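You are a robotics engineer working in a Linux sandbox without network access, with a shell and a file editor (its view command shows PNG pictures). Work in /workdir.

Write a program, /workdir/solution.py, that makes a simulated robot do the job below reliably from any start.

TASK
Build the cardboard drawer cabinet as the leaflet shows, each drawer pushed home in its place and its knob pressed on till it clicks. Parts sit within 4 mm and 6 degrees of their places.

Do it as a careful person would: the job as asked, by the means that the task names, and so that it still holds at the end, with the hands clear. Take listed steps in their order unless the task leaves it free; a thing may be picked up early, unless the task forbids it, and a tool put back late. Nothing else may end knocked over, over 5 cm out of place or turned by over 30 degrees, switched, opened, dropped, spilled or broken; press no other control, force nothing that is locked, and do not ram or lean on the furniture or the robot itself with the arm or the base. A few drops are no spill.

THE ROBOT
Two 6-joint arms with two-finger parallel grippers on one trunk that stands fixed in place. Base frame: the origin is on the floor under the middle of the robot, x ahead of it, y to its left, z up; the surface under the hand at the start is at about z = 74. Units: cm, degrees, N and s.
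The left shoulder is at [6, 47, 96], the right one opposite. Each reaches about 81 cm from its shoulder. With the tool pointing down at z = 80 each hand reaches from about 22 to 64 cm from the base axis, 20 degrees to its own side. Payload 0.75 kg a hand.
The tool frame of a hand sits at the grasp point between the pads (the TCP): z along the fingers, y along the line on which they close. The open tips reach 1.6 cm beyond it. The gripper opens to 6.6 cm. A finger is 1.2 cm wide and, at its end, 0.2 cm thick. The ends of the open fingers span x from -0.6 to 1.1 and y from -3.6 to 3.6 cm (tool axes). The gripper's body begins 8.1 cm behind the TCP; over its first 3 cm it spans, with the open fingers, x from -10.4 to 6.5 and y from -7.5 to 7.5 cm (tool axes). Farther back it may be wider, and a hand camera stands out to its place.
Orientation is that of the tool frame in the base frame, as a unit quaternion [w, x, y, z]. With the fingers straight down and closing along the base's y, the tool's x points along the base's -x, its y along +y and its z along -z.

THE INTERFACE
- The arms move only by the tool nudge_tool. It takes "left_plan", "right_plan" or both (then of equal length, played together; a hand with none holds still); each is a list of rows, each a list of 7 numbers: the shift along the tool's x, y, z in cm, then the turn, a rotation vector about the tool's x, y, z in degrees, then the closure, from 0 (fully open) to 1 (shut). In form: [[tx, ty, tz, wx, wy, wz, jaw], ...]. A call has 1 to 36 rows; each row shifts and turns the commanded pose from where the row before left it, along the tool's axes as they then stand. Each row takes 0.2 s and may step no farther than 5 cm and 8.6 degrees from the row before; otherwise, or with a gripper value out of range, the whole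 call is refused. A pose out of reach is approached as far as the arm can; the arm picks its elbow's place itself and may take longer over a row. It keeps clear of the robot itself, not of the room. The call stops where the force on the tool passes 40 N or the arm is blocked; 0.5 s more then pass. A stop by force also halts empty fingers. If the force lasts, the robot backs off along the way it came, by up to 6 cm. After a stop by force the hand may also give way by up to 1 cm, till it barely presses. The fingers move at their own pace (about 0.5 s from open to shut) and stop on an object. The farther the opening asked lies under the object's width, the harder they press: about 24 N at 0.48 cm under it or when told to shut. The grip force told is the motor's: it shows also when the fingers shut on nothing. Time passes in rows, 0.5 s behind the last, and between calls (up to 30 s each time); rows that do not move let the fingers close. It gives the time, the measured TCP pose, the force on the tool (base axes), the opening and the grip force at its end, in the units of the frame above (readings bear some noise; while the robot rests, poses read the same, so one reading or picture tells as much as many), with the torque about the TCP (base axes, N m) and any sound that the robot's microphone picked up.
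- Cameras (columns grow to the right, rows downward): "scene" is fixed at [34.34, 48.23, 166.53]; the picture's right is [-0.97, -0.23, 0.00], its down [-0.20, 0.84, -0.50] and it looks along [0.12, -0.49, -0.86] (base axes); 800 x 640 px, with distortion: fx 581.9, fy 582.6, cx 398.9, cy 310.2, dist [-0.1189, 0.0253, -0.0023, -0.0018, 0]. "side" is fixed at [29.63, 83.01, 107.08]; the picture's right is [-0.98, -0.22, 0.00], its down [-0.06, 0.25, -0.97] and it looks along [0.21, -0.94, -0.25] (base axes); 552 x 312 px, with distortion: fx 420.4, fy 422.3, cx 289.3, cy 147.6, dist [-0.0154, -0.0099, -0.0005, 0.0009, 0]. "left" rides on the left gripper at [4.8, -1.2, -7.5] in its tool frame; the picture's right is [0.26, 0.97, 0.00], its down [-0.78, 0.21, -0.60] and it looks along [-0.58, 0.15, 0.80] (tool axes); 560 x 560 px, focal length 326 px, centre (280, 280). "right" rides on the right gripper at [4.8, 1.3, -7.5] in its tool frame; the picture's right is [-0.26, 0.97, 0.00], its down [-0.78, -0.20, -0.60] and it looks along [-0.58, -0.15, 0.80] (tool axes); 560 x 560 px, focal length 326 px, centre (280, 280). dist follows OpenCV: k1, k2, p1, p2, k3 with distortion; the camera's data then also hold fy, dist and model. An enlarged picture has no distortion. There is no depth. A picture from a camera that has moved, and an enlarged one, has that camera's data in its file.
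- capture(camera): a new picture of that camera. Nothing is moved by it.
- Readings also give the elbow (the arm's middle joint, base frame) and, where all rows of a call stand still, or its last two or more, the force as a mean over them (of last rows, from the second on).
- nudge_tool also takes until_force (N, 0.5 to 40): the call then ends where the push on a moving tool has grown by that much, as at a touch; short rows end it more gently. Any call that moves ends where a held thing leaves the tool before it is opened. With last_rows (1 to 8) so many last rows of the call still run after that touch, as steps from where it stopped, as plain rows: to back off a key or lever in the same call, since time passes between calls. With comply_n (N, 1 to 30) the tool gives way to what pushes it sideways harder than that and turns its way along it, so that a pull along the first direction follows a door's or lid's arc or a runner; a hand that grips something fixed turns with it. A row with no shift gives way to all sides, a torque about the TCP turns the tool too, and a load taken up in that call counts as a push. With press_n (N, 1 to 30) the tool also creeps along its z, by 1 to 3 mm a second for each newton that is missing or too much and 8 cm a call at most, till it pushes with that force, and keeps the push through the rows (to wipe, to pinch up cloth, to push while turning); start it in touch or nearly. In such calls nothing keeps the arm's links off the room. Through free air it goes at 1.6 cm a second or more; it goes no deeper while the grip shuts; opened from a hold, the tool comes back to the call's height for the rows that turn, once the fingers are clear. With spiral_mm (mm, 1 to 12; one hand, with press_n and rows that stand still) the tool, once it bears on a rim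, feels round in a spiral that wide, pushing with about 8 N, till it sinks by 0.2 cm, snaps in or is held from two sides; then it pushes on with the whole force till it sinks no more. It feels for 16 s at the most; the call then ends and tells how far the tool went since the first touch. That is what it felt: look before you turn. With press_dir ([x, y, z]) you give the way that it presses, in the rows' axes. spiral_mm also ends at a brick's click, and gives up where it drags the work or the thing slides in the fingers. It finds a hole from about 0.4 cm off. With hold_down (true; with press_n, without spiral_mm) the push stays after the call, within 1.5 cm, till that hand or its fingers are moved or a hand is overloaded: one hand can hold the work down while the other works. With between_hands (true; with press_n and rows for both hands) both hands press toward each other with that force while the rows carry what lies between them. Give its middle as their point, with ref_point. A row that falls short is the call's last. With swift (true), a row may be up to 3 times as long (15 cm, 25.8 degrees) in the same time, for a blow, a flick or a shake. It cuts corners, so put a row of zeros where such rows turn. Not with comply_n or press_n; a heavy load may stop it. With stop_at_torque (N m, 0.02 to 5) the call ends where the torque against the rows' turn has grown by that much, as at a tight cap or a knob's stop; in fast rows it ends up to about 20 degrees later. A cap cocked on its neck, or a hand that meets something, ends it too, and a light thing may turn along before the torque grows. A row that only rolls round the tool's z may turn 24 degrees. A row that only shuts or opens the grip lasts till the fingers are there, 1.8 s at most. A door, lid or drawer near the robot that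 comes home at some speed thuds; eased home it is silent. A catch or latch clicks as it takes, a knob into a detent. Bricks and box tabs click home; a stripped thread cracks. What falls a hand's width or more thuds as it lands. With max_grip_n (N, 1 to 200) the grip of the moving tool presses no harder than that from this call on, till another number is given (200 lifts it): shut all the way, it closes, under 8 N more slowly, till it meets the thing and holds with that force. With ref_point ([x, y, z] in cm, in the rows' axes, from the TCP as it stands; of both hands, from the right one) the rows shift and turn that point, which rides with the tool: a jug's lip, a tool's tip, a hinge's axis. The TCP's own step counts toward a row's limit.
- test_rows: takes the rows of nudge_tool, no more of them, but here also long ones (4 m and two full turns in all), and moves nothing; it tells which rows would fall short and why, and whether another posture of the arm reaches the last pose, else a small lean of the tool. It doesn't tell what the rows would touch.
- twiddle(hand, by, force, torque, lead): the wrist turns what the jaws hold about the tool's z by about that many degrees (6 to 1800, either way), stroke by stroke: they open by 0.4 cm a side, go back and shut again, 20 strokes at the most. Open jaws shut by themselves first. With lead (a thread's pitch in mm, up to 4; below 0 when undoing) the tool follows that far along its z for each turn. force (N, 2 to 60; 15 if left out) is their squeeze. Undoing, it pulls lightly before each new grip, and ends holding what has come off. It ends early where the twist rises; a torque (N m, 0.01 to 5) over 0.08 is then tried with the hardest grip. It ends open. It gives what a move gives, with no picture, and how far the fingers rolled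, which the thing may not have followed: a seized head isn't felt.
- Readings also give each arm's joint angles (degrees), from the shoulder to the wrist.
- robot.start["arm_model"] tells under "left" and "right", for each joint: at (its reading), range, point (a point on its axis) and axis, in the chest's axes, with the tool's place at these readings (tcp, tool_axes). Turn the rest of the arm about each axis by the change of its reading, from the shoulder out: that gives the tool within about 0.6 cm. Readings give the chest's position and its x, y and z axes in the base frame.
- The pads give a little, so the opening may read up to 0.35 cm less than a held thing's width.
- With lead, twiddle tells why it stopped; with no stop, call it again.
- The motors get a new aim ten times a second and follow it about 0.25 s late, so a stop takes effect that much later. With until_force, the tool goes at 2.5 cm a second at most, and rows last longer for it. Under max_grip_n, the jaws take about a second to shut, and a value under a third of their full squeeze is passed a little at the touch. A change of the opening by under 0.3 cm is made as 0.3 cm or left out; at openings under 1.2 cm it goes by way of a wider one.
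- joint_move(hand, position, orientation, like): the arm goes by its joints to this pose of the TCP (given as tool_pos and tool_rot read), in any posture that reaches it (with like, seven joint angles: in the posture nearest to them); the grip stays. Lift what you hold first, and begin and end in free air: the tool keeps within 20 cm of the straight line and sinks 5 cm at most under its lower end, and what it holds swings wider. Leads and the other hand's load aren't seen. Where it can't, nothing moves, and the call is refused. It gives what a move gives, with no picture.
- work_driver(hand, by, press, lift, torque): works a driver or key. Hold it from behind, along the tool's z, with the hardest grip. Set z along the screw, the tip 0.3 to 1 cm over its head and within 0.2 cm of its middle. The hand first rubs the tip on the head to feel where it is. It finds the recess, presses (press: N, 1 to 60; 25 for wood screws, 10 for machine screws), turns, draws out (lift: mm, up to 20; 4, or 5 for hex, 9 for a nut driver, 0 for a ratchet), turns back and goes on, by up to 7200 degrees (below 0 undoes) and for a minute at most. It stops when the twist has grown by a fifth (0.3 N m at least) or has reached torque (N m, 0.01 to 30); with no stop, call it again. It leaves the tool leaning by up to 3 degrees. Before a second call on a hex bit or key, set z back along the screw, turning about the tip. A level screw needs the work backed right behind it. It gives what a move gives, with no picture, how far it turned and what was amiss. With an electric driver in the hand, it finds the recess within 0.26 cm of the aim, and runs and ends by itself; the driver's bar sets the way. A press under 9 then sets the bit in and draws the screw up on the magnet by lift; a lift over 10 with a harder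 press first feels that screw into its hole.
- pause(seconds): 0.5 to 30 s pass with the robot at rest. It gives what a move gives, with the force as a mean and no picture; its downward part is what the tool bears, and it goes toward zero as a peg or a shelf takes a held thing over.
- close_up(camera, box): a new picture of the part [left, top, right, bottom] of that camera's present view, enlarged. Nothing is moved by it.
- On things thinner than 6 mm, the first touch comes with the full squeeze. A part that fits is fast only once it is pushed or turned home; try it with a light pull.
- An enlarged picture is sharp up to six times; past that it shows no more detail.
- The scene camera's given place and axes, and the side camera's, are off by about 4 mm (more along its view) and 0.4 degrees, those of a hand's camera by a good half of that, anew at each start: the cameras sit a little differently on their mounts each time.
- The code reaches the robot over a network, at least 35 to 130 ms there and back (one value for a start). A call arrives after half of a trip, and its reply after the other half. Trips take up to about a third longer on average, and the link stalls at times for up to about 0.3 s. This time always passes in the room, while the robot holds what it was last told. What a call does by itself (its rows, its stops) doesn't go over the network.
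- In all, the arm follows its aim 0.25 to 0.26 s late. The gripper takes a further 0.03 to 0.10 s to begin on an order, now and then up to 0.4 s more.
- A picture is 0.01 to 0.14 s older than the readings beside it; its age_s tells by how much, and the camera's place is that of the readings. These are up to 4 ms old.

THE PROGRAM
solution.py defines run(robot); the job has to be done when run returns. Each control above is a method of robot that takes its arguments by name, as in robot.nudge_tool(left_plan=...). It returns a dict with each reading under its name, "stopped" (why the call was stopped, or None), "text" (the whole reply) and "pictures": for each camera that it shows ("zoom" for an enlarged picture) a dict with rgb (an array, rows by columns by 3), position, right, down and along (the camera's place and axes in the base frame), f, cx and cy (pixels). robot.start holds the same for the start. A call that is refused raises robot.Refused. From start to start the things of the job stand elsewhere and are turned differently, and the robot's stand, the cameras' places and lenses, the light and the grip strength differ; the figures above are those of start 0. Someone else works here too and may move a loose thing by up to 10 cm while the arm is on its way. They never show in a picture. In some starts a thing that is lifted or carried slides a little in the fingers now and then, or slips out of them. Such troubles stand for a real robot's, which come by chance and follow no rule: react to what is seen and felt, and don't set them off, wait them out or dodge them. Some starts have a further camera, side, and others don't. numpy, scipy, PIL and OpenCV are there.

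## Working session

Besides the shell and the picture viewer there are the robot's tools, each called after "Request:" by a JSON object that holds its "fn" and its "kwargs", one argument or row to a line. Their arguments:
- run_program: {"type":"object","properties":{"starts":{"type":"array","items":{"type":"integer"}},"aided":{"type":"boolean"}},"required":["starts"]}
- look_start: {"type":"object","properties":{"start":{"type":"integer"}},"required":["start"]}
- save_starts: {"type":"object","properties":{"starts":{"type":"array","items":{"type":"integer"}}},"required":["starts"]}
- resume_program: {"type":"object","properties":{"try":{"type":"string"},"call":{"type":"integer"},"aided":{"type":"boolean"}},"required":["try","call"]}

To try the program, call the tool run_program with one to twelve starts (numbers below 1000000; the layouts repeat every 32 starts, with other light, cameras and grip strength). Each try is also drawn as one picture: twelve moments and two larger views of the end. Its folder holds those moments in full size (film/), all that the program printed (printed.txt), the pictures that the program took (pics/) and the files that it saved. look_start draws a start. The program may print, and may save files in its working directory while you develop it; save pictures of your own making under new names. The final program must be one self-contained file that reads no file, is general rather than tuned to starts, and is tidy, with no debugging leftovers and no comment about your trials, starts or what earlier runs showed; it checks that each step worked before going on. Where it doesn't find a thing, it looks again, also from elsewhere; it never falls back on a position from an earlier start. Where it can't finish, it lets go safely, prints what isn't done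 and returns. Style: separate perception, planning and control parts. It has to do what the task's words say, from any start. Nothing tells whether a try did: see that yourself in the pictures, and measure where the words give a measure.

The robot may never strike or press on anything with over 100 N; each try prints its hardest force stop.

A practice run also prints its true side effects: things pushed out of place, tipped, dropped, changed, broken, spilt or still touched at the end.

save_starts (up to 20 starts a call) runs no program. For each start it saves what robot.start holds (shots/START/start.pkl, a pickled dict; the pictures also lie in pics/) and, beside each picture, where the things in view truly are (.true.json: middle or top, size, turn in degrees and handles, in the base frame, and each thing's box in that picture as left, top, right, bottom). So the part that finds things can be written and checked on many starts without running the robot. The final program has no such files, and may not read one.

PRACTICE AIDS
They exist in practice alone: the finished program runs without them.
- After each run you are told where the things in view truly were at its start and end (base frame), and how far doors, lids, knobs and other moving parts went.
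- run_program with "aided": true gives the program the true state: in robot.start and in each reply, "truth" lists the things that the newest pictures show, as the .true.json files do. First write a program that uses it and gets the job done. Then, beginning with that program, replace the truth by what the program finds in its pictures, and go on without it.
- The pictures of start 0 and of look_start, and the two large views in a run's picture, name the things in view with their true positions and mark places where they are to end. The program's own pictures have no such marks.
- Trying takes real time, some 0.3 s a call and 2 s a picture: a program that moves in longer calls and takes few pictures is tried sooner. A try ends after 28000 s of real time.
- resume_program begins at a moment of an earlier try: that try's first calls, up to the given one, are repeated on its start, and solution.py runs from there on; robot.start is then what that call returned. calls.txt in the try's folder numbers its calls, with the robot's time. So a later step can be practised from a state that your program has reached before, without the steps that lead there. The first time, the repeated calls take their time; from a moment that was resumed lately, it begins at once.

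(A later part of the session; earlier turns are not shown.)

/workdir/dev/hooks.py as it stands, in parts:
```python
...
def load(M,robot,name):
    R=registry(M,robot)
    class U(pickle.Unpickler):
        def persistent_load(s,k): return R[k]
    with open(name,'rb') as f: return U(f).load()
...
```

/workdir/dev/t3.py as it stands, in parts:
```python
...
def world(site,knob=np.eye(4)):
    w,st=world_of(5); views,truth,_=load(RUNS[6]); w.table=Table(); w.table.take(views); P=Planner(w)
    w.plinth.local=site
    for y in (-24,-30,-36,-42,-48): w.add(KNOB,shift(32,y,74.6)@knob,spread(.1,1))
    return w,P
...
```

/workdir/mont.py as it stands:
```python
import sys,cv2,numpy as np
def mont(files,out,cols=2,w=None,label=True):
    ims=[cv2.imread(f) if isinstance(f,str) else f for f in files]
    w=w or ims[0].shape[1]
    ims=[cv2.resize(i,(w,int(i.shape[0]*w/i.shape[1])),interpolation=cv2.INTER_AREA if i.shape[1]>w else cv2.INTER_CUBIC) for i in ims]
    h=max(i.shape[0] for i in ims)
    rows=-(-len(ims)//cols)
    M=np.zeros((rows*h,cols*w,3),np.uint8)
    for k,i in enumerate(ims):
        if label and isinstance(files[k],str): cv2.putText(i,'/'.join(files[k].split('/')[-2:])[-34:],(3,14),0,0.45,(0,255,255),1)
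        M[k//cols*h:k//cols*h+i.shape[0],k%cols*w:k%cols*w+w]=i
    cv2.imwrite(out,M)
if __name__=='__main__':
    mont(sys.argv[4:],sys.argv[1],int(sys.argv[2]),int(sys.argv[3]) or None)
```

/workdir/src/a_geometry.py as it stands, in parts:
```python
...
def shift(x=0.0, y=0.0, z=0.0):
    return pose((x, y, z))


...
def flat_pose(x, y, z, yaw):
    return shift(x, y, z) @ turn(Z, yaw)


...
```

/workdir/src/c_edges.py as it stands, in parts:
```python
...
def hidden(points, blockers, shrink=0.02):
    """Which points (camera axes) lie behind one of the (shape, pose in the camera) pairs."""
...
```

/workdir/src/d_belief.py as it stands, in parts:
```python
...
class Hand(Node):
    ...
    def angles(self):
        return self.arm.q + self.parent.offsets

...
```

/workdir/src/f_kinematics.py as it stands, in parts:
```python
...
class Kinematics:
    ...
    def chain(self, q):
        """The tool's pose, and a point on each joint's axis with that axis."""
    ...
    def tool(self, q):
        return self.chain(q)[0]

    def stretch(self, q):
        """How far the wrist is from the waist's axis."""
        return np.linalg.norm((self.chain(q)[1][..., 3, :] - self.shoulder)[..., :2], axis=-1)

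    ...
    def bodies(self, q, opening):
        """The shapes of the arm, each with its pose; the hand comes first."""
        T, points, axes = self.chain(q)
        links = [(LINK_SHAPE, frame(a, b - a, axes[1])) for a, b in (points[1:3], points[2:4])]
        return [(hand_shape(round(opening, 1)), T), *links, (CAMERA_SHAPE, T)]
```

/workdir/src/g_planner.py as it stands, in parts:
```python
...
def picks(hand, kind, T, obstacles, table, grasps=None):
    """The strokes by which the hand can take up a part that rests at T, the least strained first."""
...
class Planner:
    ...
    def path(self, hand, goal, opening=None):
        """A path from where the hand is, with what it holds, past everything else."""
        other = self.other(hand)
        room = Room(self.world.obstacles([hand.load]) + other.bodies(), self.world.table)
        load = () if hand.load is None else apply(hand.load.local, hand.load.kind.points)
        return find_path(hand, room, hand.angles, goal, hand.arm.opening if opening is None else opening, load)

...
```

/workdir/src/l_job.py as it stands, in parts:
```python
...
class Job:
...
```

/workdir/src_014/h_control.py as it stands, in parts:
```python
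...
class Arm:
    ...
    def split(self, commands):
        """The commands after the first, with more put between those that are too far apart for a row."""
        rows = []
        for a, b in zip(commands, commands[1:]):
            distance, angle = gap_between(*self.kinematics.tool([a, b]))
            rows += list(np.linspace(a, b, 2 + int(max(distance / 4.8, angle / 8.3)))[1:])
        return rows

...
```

View /workdir/v/m.png

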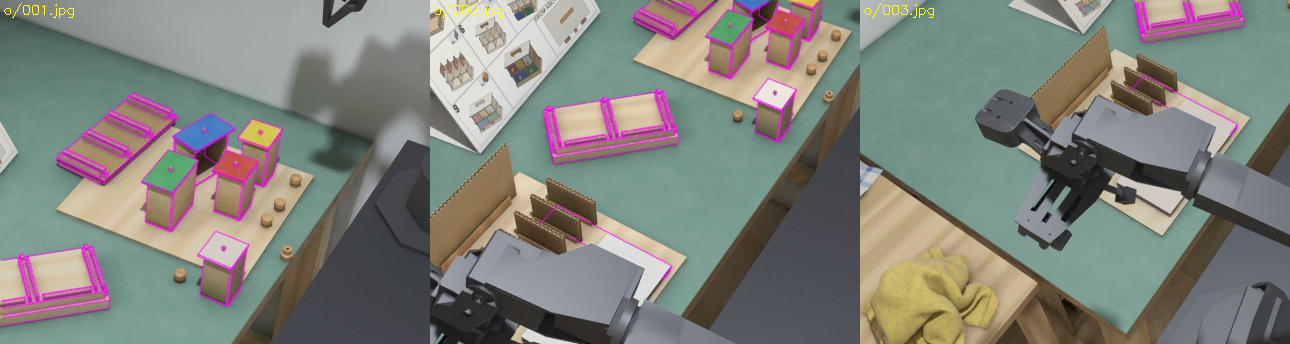

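```bash
cd /workdir; cat > dev/t19.py <<'E'
import sys,pickle,glob
sys.path.insert(0,'/workdir/dev'); sys.path.insert(0,'/workdir/src')
import l_job as M, numpy as np
pts=np.mgrid[28:66:14j,-5:42:16j,77:77:1j].reshape(3,-1).T
P=[(10,-38,116,0,82,0),(30,-38,116,0,82,0),(50,-38,116,0,82,0),(75,-38,116,0,82,0),(10,-60,140,0,70,0),(35,-60,140,0,70,0)]
for d in sorted(glob.glob('shots/*/start.pkl'),key=lambda s:int(s.split('/')[1]))[:32]:
    s=pickle.load(open(d,'rb')); eye=np.array(s['pictures']['scene']['position']); K=M.Kinematics('left',s)
    out=[M.hidden(pts-eye,[(b,M.shift(*-eye)@T) for b,T in K.bodies(np.radians(q),6.6)]).mean() for q in P]
    print(d.split('/')[1],eye.round(),K.shoulder.round(),np.round(out,2))
for q in P: print(K.chain(np.radians(q))[1][2:4].round(),K.tool(np.radians(q))[:3,3].round())
E
OMP_NUM_THREADS=1 python dev/t19.py
```

```text
0 [ 34.  48. 167.] [ 6. 47. 96.] [0. 0. 0. 0. 0. 0.]
1 [ 73.  56. 152.] [ 6. 47. 96.] [0. 0. 0. 0. 0. 0.]
2 [ 29.  53. 170.] [ 6. 47. 96.] [0.01 0.   0.   0.   0.   0.  ]
3 [-16.  80. 229.] [ 6. 47. 96.] [0.22 0.11 0.04 0.   0.09 0.03]
4 [-31.  70. 223.] [ 6. 47. 96.] [0.23 0.12 0.08 0.06 0.11 0.05]
5 [ 10.  88. 225.] [ 6. 47. 96.] [0.17 0.05 0.   0.   0.03 0.  ]
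6 [ 60.  69. 148.] [ 6. 47. 96.] [0. 0. 0. 0. 0. 0.]
7 [ 83.  86. 164.] [ 6. 47. 96.] [0. 0. 0. 0. 0. 0.]
8 [-46.  66. 218.] [ 6. 47. 96.] [0.25 0.18 0.16 0.21 0.12 0.08]
9 [ 85.  63. 150.] [ 6. 47. 96.] [0. 0. 0. 0. 0. 0.]
10 [  3.  52. 153.] [ 6. 47. 96.] [0.3  0.09 0.02 0.   0.1  0.01]
11 [-24.  41. 139.] [ 6. 47. 96.] [0.05 0.48 0.6  0.55 0.03 0.38]
12 [ -0.  62. 192.] [ 6. 47. 96.] [0.16 0.04 0.   0.   0.06 0.01]
13 [ 12.  45. 165.] [ 6. 47. 96.] [0.02 0.   0.   0.   0.   0.  ]
14 [ 71.  69. 141.] [ 6. 47. 96.] [0. 0. 0. 0. 0. 0.]
15 [ 82. 101. 157.] [ 6. 47. 96.] [0. 0. 0. 0. 0. 0.]
16 [-13.  76. 230.] [ 6. 47. 96.] [0.17 0.07 0.01 0.   0.06 0.02]
17 [-17.  64. 186.] [ 6. 47. 96.] [0.33 0.22 0.13 0.1  0.14 0.07]
18 [  2. -45. 169.] [ 6. 47. 96.] [0. 0. 0. 0. 0. 0.]
19 [ 16.  41. 175.] [ 6. 47. 96.] [0. 0. 0. 0. 0. 0.]
20 [ 29.  85. 145.] [ 6. 47. 96.] [0.04 0.15 0.   0.   0.   0.  ]
21 [ -9.  75. 183.] [ 6. 47. 96.] [0.47 0.33 0.21 0.07 0.2  0.1 ]
22 [  9.  42. 168.] [ 6. 47. 96.] [0. 0. 0. 0. 0. 0.]
23 [ 28.  73. 139.] [ 6. 47. 96.] [0.19 0.38 0.   0.   0.   0.  ]
24 [ 36.  71. 144.] [ 6. 47. 96.] [0.06 0.   0.   0.   0.   0.  ]
25 [-19.  77. 180.] [ 6. 47. 96.] [0.55 0.52 0.44 0.36 0.31 0.22]
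26 [ -2.  41. 161.] [ 6. 47. 96.] [0. 0. 0. 0. 0. 0.]
27 [ 32.  70. 142.] [ 6. 47. 96.] [0.21 0.07 0.   0.   0.   0.  ]
28 [ 13.  76. 181.] [ 6. 47. 96.] [0.28 0.12 0.01 0.   0.05 0.  ]
29 [ 38.  67. 141.] [ 6. 47. 96.] [0.02 0.   0.   0.   0.   0.  ]
30 [ 40.  56. 160.] [ 6. 47. 96.] [0. 0. 0. 0. 0. 0.]
31 [  4.  25. 172.] [ 6. 47. 96.] [0. 0. 0. 0. 0. 0.]
[[ -8.  45. 123.]
 [ 21.  50. 130.]] [ 28.  51. 111.]
[[ -6.  40. 123.]
 [ 20.  55. 130.]] [ 25.  58. 111.]
[[ -3.  36. 123.]
 [ 16.  59. 130.]] [ 20.  64. 111.]
[[  2.  34. 123.]
 [ 10.  62. 130.]] [ 12.  69. 111.]
[[-17.  43. 116.]
 [ 12.  48. 121.]] [ 22.  50. 104.]
[[-13.  34. 116.]
 [ 11.  51. 121.]] [ 20.  56. 104.]
```

```bash
cd /workdir; grep -l "choose_site\|true.json" dev/*.py; cat > dev/t20.py <<'E'
import sys,pickle,glob,json
sys.path.insert(0,'/workdir/dev'); sys.path.insert(0,'/workdir/src')
import l_job as M, numpy as np
class R: pass
for d in sorted(glob.glob('shots/*/start.pkl'),key=lambda s:int(s.split('/')[1]))[:32]:
    r=R(); r.start=pickle.load(open(d,'rb'))
    if d.startswith('shots/0/'): job=M.Job(r)
    tr=[t for f in glob.glob(d.replace('start.pkl','pics/*.true.json')) for t in (lambda j:j if isinstance(j,list) else j.get('things',j))(json.load(open(f))) if 'plinth' in t['name']]
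    if not tr: print(d,'none'); continue
    T=M.flat_pose(*tr[0]['centre'][:2],74,tr[0]['yaw'])
    print(d.split('/')[1],tr[0]['centre'][:2],tr[0]['yaw'],[(h.side[0],[(round(s.cost,1),int(h.arm.kinematics.stretch(s.angles[1]))) for s in M.picks(h,M.PLINTH,T,[],job.world.table)][:1]) for h in job.world.hands.values()])
E
OMP_NUM_THREADS=1 python dev/t20.py | sed 's/np.float64//g'
```

```text
dev/a8.py
dev/fake.py
dev/site2.py
0 [54.2, -1.8] 26.0 [('l', [((2.2), 55)]), ('r', [])]
1 [55.0, -10.6] 85.0 [('l', []), ('r', [((0.6), 53)])]
2 [56.4, -2.8] 150.0 [('l', []), ('r', [((1.2), 53)])]
3 [47.0, -4.0] 168.0 [('l', [((4.8), 57)]), ('r', [((0.3), 50)])]
4 [52.6, -8.1] 156.0 [('l', []), ('r', [((0.3), 51)])]
5 [52.5, -10.8] 99.0 [('l', []), ('r', [((0.2), 52)])]
6 [59.8, -3.3] -93.0 [('l', []), ('r', [])]
7 [50.3, -9.9] -29.0 [('l', []), ('r', [((0.1), 51)])]
8 [53.3, -3.1] 39.0 [('l', [((1.8), 55)]), ('r', [])]
9 [52.3, -3.7] 119.0 [('l', []), ('r', [((0.4), 53)])]
10 [53.7, -11.2] -64.0 [('l', []), ('r', [((0.2), 52)])]
11 [53.4, -10.9] -138.0 [('l', []), ('r', [((7.2), 59)])]
12 [51.9, -4.7] -139.0 [('l', [((2.1), 55)]), ('r', [])]
13 [54.1, -2.7] -111.0 [('l', [((3.7), 56)]), ('r', [])]
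14 [50.6, -3.4] -69.0 [('l', []), ('r', [((0.4), 52)])]
15 [55.2, -2.0] 95.0 [('l', []), ('r', [((2.9), 56)])]
16 [51.9, -4.4] 161.0 [('l', []), ('r', [((0.6), 53)])]
17 [51.8, -7.9] 115.0 [('l', []), ('r', [((0.3), 50)])]
18 [52.7, -4.2] -152.0 [('l', [((2.7), 55)]), ('r', [])]
19 [51.9, -13.7] -147.0 [('l', []), ('r', [((2.7), 56)])]
20 [51.8, -7.0] -73.0 [('l', []), ('r', [((0.3), 51)])]
21 [54.0, -9.4] 45.0 [('l', []), ('r', [])]
22 [54.1, -4.1] -176.0 [('l', []), ('r', [((3.8), 56)])]
23 [48.6, -6.0] 168.0 [('l', []), ('r', [((0.4), 53)])]
24 [48.5, -5.8] -95.0 [('l', []), ('r', [((0.5), 52)])]
25 [53.4, -11.0] -141.0 [('l', []), ('r', [((7.5), 59)])]
26 [53.6, -12.4] 1.0 [('l', []), ('r', [((0.6), 53)])]
27 [55.2, -6.1] 16.0 [('l', []), ('r', [])]
28 [50.4, -9.2] 129.0 [('l', []), ('r', [((0.1), 51)])]
29 [54.3, -9.9] 150.0 [('l', []), ('r', [((0.3), 51)])]
30 [51.4, -4.9] -42.0 [('l', []), ('r', [((0.3), 51)])]
31 [54.0, -2.2] -115.0 [('l', [((2.7), 55)]), ('r', [])]
```

```bash
cd /workdir; python mont.py v/m.png 4 330 $(for s in 3 4 8 11 17 18 25 28; do ls shots/$s/pics/*scene.png | head -1; done)
```

```text
(no output)
```

View /workdir/v/m.png

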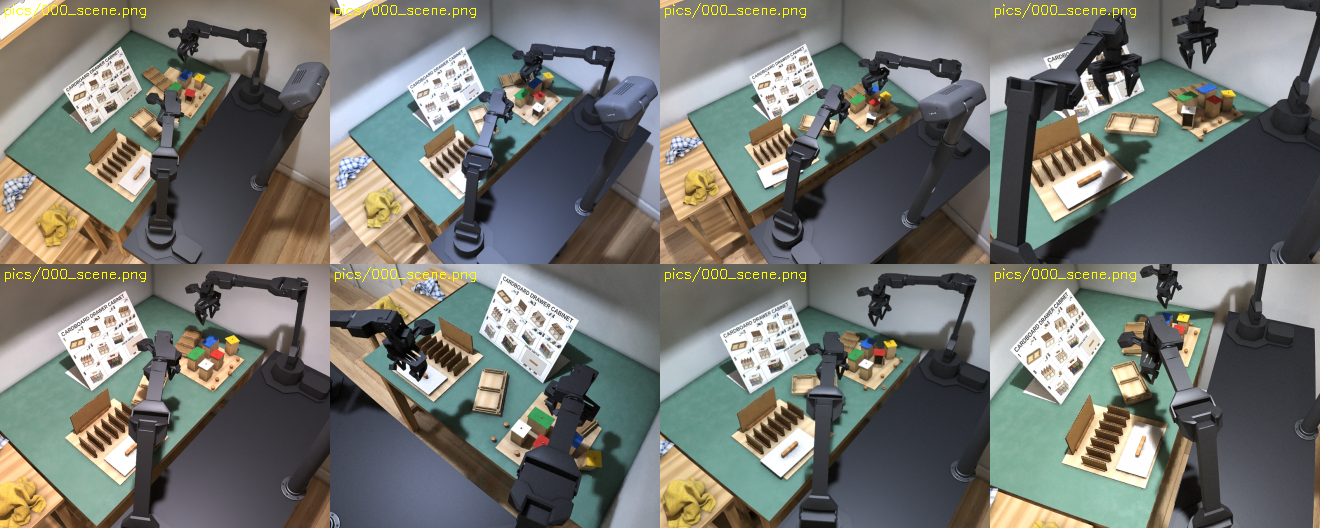

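```bash
cd /workdir; ls; wc -l src/*.py; cat solution.py; ls runs | tail -30
```

```text
dev
mont.py
pics
rect_leaf.py
runs
shots
solution.py
src
src_014
start0
v
   235 src/a_geometry.py
   259 src/b_parts.py
   279 src/c_edges.py
   267 src/d_belief.py
   261 src/e1_search.py
   199 src/e2_eyes.py
   103 src/e_search.py
    94 src/f_kinematics.py
    56 src/g2_site.py
   446 src/g_planner.py
   175 src/h_control.py
   113 src/i_motion.py
   130 src/j_scout.py
   310 src/k2_fitting.py
   118 src/k_skills.py
   140 src/l_job.py
  3185 total
import sys
sys.path[:0]=['/workdir/src','/workdir/dev']
import l_job as M, hooks, x2
def run(robot):
    hooks.run(M,robot,resume='/workdir/runs/020_start0/ck_blue_knob_1047.pkl',then=x2.then,patience=3,advances=12)
012_start3
012_start31
012_start5
012_start7
013_start0
013_start12
013_start14
013_start5
014_start0
014_start12
014_start14
014_start5
015_start0
016_start0
017_start0
017_start12
017_start14
017_start5
018_start0
019_start0
020_start0
020_start12
020_start14
020_start21
020_start3
020_start5
021_start0
022_start0
023_start0
024_start0
```

```bash
cd /workdir; cat src/j_scout.py; cat src/l_job.py
```

```text
from i_motion import *  # dev

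# =============================================================================
# Control, part 3: taking the cameras round to find the parts
# =============================================================================


def shifting_leeway(thing):
    """How far a resting part may have been nudged."""
    return resting_doubt(thing.kind, thing.pose, 1.0, 7, *((0.02, 0.1) if thing.kind is PLINTH else (0.3, 3)))


class Scout:
    def __init__(self, world, eyes, planner, motion):
        self.world, self.eyes, self.planner, self.motion = world, eyes, planner, motion

    def survey(self):
        """Finds the parts, and learns on them how the arms and cameras truly stand."""
        world, eyes = self.world, self.eyes
        self.clear_view()
        tiles = eyes.overview(["scene"], WORK_AREA)
        world.table.take(tiles)
        racked = [] if world.loose(WALL) or world.loose(BACK) else [RACK]
        eyes.look_for(racked + [kind for kind in world.missing() if kind not in (WALL, BACK, KNOB)], tiles, WORK_AREA)
        if world.plinth is None:
            self.hunt(PLINTH)
        self.review(eyes.shots(eyes.fixed, [world.plinth]), [world.plinth])
        views = []
        for hand in world.hands.values():
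            views += self.calibrate(hand)
            waiting = [thing for thing in world.loose() if thing is not world.plinth and self.nearer_hand(thing.middle) is hand]
            while waiting:
                spot = np.mean([thing.middle for thing in waiting if np.linalg.norm(thing.middle - waiting[0].middle) < 17], axis=0)
                waiting = [thing for thing in waiting[1:] if np.linalg.norm(thing.middle - spot) > 12]
                views += self.visit(spot)
            self.motion.park(hand)
        for view in tiles:
            view.pose = world.cameras[view.camera].pose
        world.table = Table()
        world.table.take(tiles + views)
        eyes.look_for(world.missing(), tiles + views, WORK_AREA)
        world.lost = [kind for kind in world.missing() if kind is not KNOB]

    def clear_view(self):
        for hand in self.world.hands.values():
            self.motion.park(hand)

    def nearer_hand(self, point):
        return self.world.hands["left" if point[1] > 0 else "right"]

    def calibrate(self, hand):
        """Looks at the plinth from three sides."""
        plinth, views = self.world.plinth, []
        toward = heading(hand.arm.kinematics.shoulder - plinth.middle)
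        for distance, azimuths, elevations in ((26, (-20, 0, 20), (50, 60)), (19, (50, 70), (45, 60)), (22, (-50, -70), (45, 60))):
            angles = self.planner.viewpoint(hand, plinth.middle, distance, [toward + a for a in azimuths], elevations)
            if angles is not None:
                self.motion.go(hand, angles)
                views.append(self.eyes.shoot(hand.side))
                self.review(views[-1:], [plinth])
        return views

    def visit(self, spot):
        """The view (if there is one) of a spot from an empty hand; what is known to lie there is checked."""
        first = self.nearer_hand(spot)
        for hand in (first, self.planner.other(first)):
            angles = self.planner.viewpoint(hand, spot, 27, elevations=(50, 65, 80)) if hand.load is None else None
            if angles is not None:
                self.motion.go(hand, angles, FULL_OPENING)
                views = [self.eyes.shoot(hand.side)]
                self.review(views, self.around(spot, 18))
                return views
        return []

    def around(self, point, radius):
        """The loose parts near a point, the nearest first."""
        gaps = {thing: np.linalg.norm(thing.middle - point) - 0.5 * thing.shape.radius for thing in self.world.loose()}
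        return sorted((thing for thing in gaps if gaps[thing] < radius), key=gaps.get)

    def review(self, views, things):
        """Measures resting parts and counts how often in a row each was not there."""
        for thing in things:
            found = self.eyes.measure(views, thing, shifting_leeway(thing))
            thing.misses = 0 if found else thing.misses + (found is not None)

    def make_sure(self):
        """Takes another look at parts that were not where they were believed to be, and searches for those that are gone."""
        world = self.world
        if world.plinth.misses and world.plinth.loose:
            self.find_cabinet()
        for thing in world.loose():
            if thing.misses and thing is not world.plinth:
                self.visit(thing.middle)
                if thing.misses > 1:
                    world.forget(thing)
        while world.lost:
            if (kind := world.lost.pop()) in world.missing():
                self.hunt(kind)

    def find_cabinet(self):
        plinth = self.world.plinth
        self.clear_view()
        area = np.clip(plinth.middle[:2] + [[-24], [24]], *WORK_AREA)
        self.eyes.find_cabinet(self.eyes.overview(["scene"], area), area)
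        self.review(self.eyes.shots(self.eyes.fixed, [plinth]), [plinth])
        self.visit(plinth.middle)
        if plinth.misses:
            raise Setback("the cabinet is nowhere to be seen")

    def hunt(self, kind):
        """Searches for a missing part: first near where it was last seen, from afar and then with the hands' cameras."""
        world, eyes = self.world, self.eyes
        wanted, near = world.missing().count(kind), world.last_seen.get(kind)

        def found(views, area):
            eyes.look_for([kind] * (wanted if kind is KNOB else 1), views, area)
            return world.missing().count(kind) < wanted

        self.clear_view()
        for area in [WORK_AREA] if near is None else [np.clip(near[:2] + [[-16], [16]], *WORK_AREA), WORK_AREA]:
            tiles = eyes.overview(["scene"], area)
            self.review(tiles, world.loose())
            if found(tiles, area):
                return
        spots = [np.array([x, y, TRAY_TOP + 1]) for x in (30, 45, 60) for y in range(-52, 50, 16)]
        for spot in sorted(spots, key=lambda spot: np.linalg.norm(spot - (spots[9] if near is None else near))):
            views = self.visit(spot)
            if views and found(views + tiles, np.clip(spot[:2] + [[-14], [14]], *WORK_AREA)):
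                return
        raise Setback(f"the {kind.name} is nowhere to be seen")
from k2_fitting import *  # dev

# =============================================================================
# The job
# =============================================================================

ATTEMPTS, TOUCH_UPS = 14, 6


@dataclass
class Task:
    name: str
    action: object
    touch_up: bool = False


class Job:
    def __init__(self, robot):
        link = self.link = Link(robot)
        world = self.world = World({side: Arm(link, side) for side in ("left", "right")}, robot.start)
        world.table = Table()
        self.eyes, self.planner = Eyes(link, world), Planner(world)
        self.motion = Motion(world, self.planner)
        self.scout = Scout(world, self.eyes, self.planner, self.motion)
        self.skills = Skills(world, self.eyes, self.planner, self.motion, self.scout)
        self.shunned, self.tries = [], collections.Counter()
        self.surveyed, self.site, self.checked = False, None, False

    def survey(self):
        self.scout.survey()
        self.surveyed = True

    def carry(self, thing, plan):
        """Follows the route that plan() gives, planned anew after each step, up to its last stroke, which it returns."""
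        for _ in range(8):
            route = plan()
            if route is None:
                thing.misses += thing.loose
                raise Setback(f"there is no way to move the {thing.kind.name}")
            action, strokes = route[0].action, route[0].strokes
            if action == "fit":
                return strokes[0]
            with self.blaming(strokes[-1].grasp):
                if action == "pick":
                    self.skills.pick(thing, *strokes)
                elif action == "hand over":
                    self.skills.hand_over(thing, *strokes)
                else:
                    self.skills.put_down(thing, strokes[0])
            if action == "pick" and not thing.certain:
                self.skills.tell_direction(strokes[0].hand)
        raise Setback(f"the {thing.kind.name} gets nowhere")

    @contextlib.contextmanager
    def blaming(self, grasp):
        """If what is done within fails, the grasp is less likely to be chosen again."""
        self.shunned.append(grasp)
        yield
        self.shunned.pop()

    def set_plinth(self):
        plinth = self.world.plinth
        site = choose_site(self.world, self.planner)
        if site is None:
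            raise Setback("there is no room to build in")
        if not plinth.loose or gap_between(site, plinth.pose)[0] > 1e-3:
            self.skills.put_down(plinth, self.carry(plinth, lambda: self.planner.route_to_rest(plinth, site, self.shunned)))
        self.site = site

    def part_for(self, place):
        """The part that is in a hand already, else the nearest one that can be brought to the place."""
        world = self.world
        for hand in world.hands.values():
            if hand.load is not None and hand.load.kind is place.kind:
                return hand.load
            if hand.load is not None:
                self.skills.set_aside(hand)
        if not world.loose(place.kind):
            self.scout.hunt(place.kind)
        parts = sorted(world.loose(place.kind), key=lambda thing: np.linalg.norm(thing.middle - world.plinth.middle))
        return next((thing for thing in parts[:-1] if self.planner.route_to_place(thing, place, self.shunned)), parts[-1])

    def fill(self, place):
        thing = self.part_for(place)
        stroke = self.carry(thing, lambda: self.planner.route_to_place(thing, place, self.shunned))
        with self.blaming(stroke.hand.grasp):
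            self.skills.fit(thing, place, stroke)

    def check(self):
        self.skills.look_over()
        self.checked = True

    def tasks(self):
        """What is still to be done as things now stand, the most pressing first."""
        world, skills, tasks = self.world, self.skills, []
        if not self.surveyed:
            return [Task("find the parts", self.survey), Task("build the cabinet", None)]
        if self.site is None or (not world.built() and gap_between(self.site, world.plinth.pose)[0] > 3):
            tasks.append(Task("set out the plinth", self.set_plinth))
        for thing in world.built() if all(hand.load is None for hand in world.hands.values()) else ():
            if thing.kind is ROOF and abs(offset_of(thing)[1]) > 0.24:
                tasks.append(Task("straighten the roof", functools.partial(skills.straighten, thing), True))
            if thing.kind in DRAWERS.values() and offset_of(thing)[1] < -0.2:
                tasks.append(Task(f"push the {thing.place.name} home", functools.partial(skills.push_home, thing), True))
        tasks += [Task(f"fit the {place.name}", functools.partial(self.fill, place)) for place in LEAFLET if world.part_at(place.name) is None]
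        return tasks if self.checked else tasks + [Task("check the cabinet", self.check)]

    def work(self):
        """Does one task after the other. A touch-up that keeps failing is left; any other task that does ends the work."""
        while task := next((task for task in self.tasks() if not task.touch_up or self.tries[task.name] < TOUCH_UPS), None):
            if self.tries[task.name] == ATTEMPTS:
                break
            self.attempt(task.name, task.action)

    def attempt(self, name, action):
        self.tries[name] += 1
        self.checked = False
        try:
            if self.surveyed:
                self.scout.make_sure()
            action()
        except (Setback, self.link.robot.Refused) as setback:
            print(f"Could not {name} this time: {setback}")

    def wind_up(self):
        """Leaves the hands empty and clear, and says what is not done."""
        for hand in self.world.hands.values():
            with contextlib.suppress(Setback):
                if hand.load is not None:
                    self.skills.set_aside(hand)
            with contextlib.suppress(Setback):
                self.motion.park(hand)
        undone = [task.name for task in self.tasks()]
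        print("Not done: " + ", ".join(undone) if undone else "The cabinet is built.")


def run(robot):
    job = Job(robot)
    job.work()
    job.wind_up()
```

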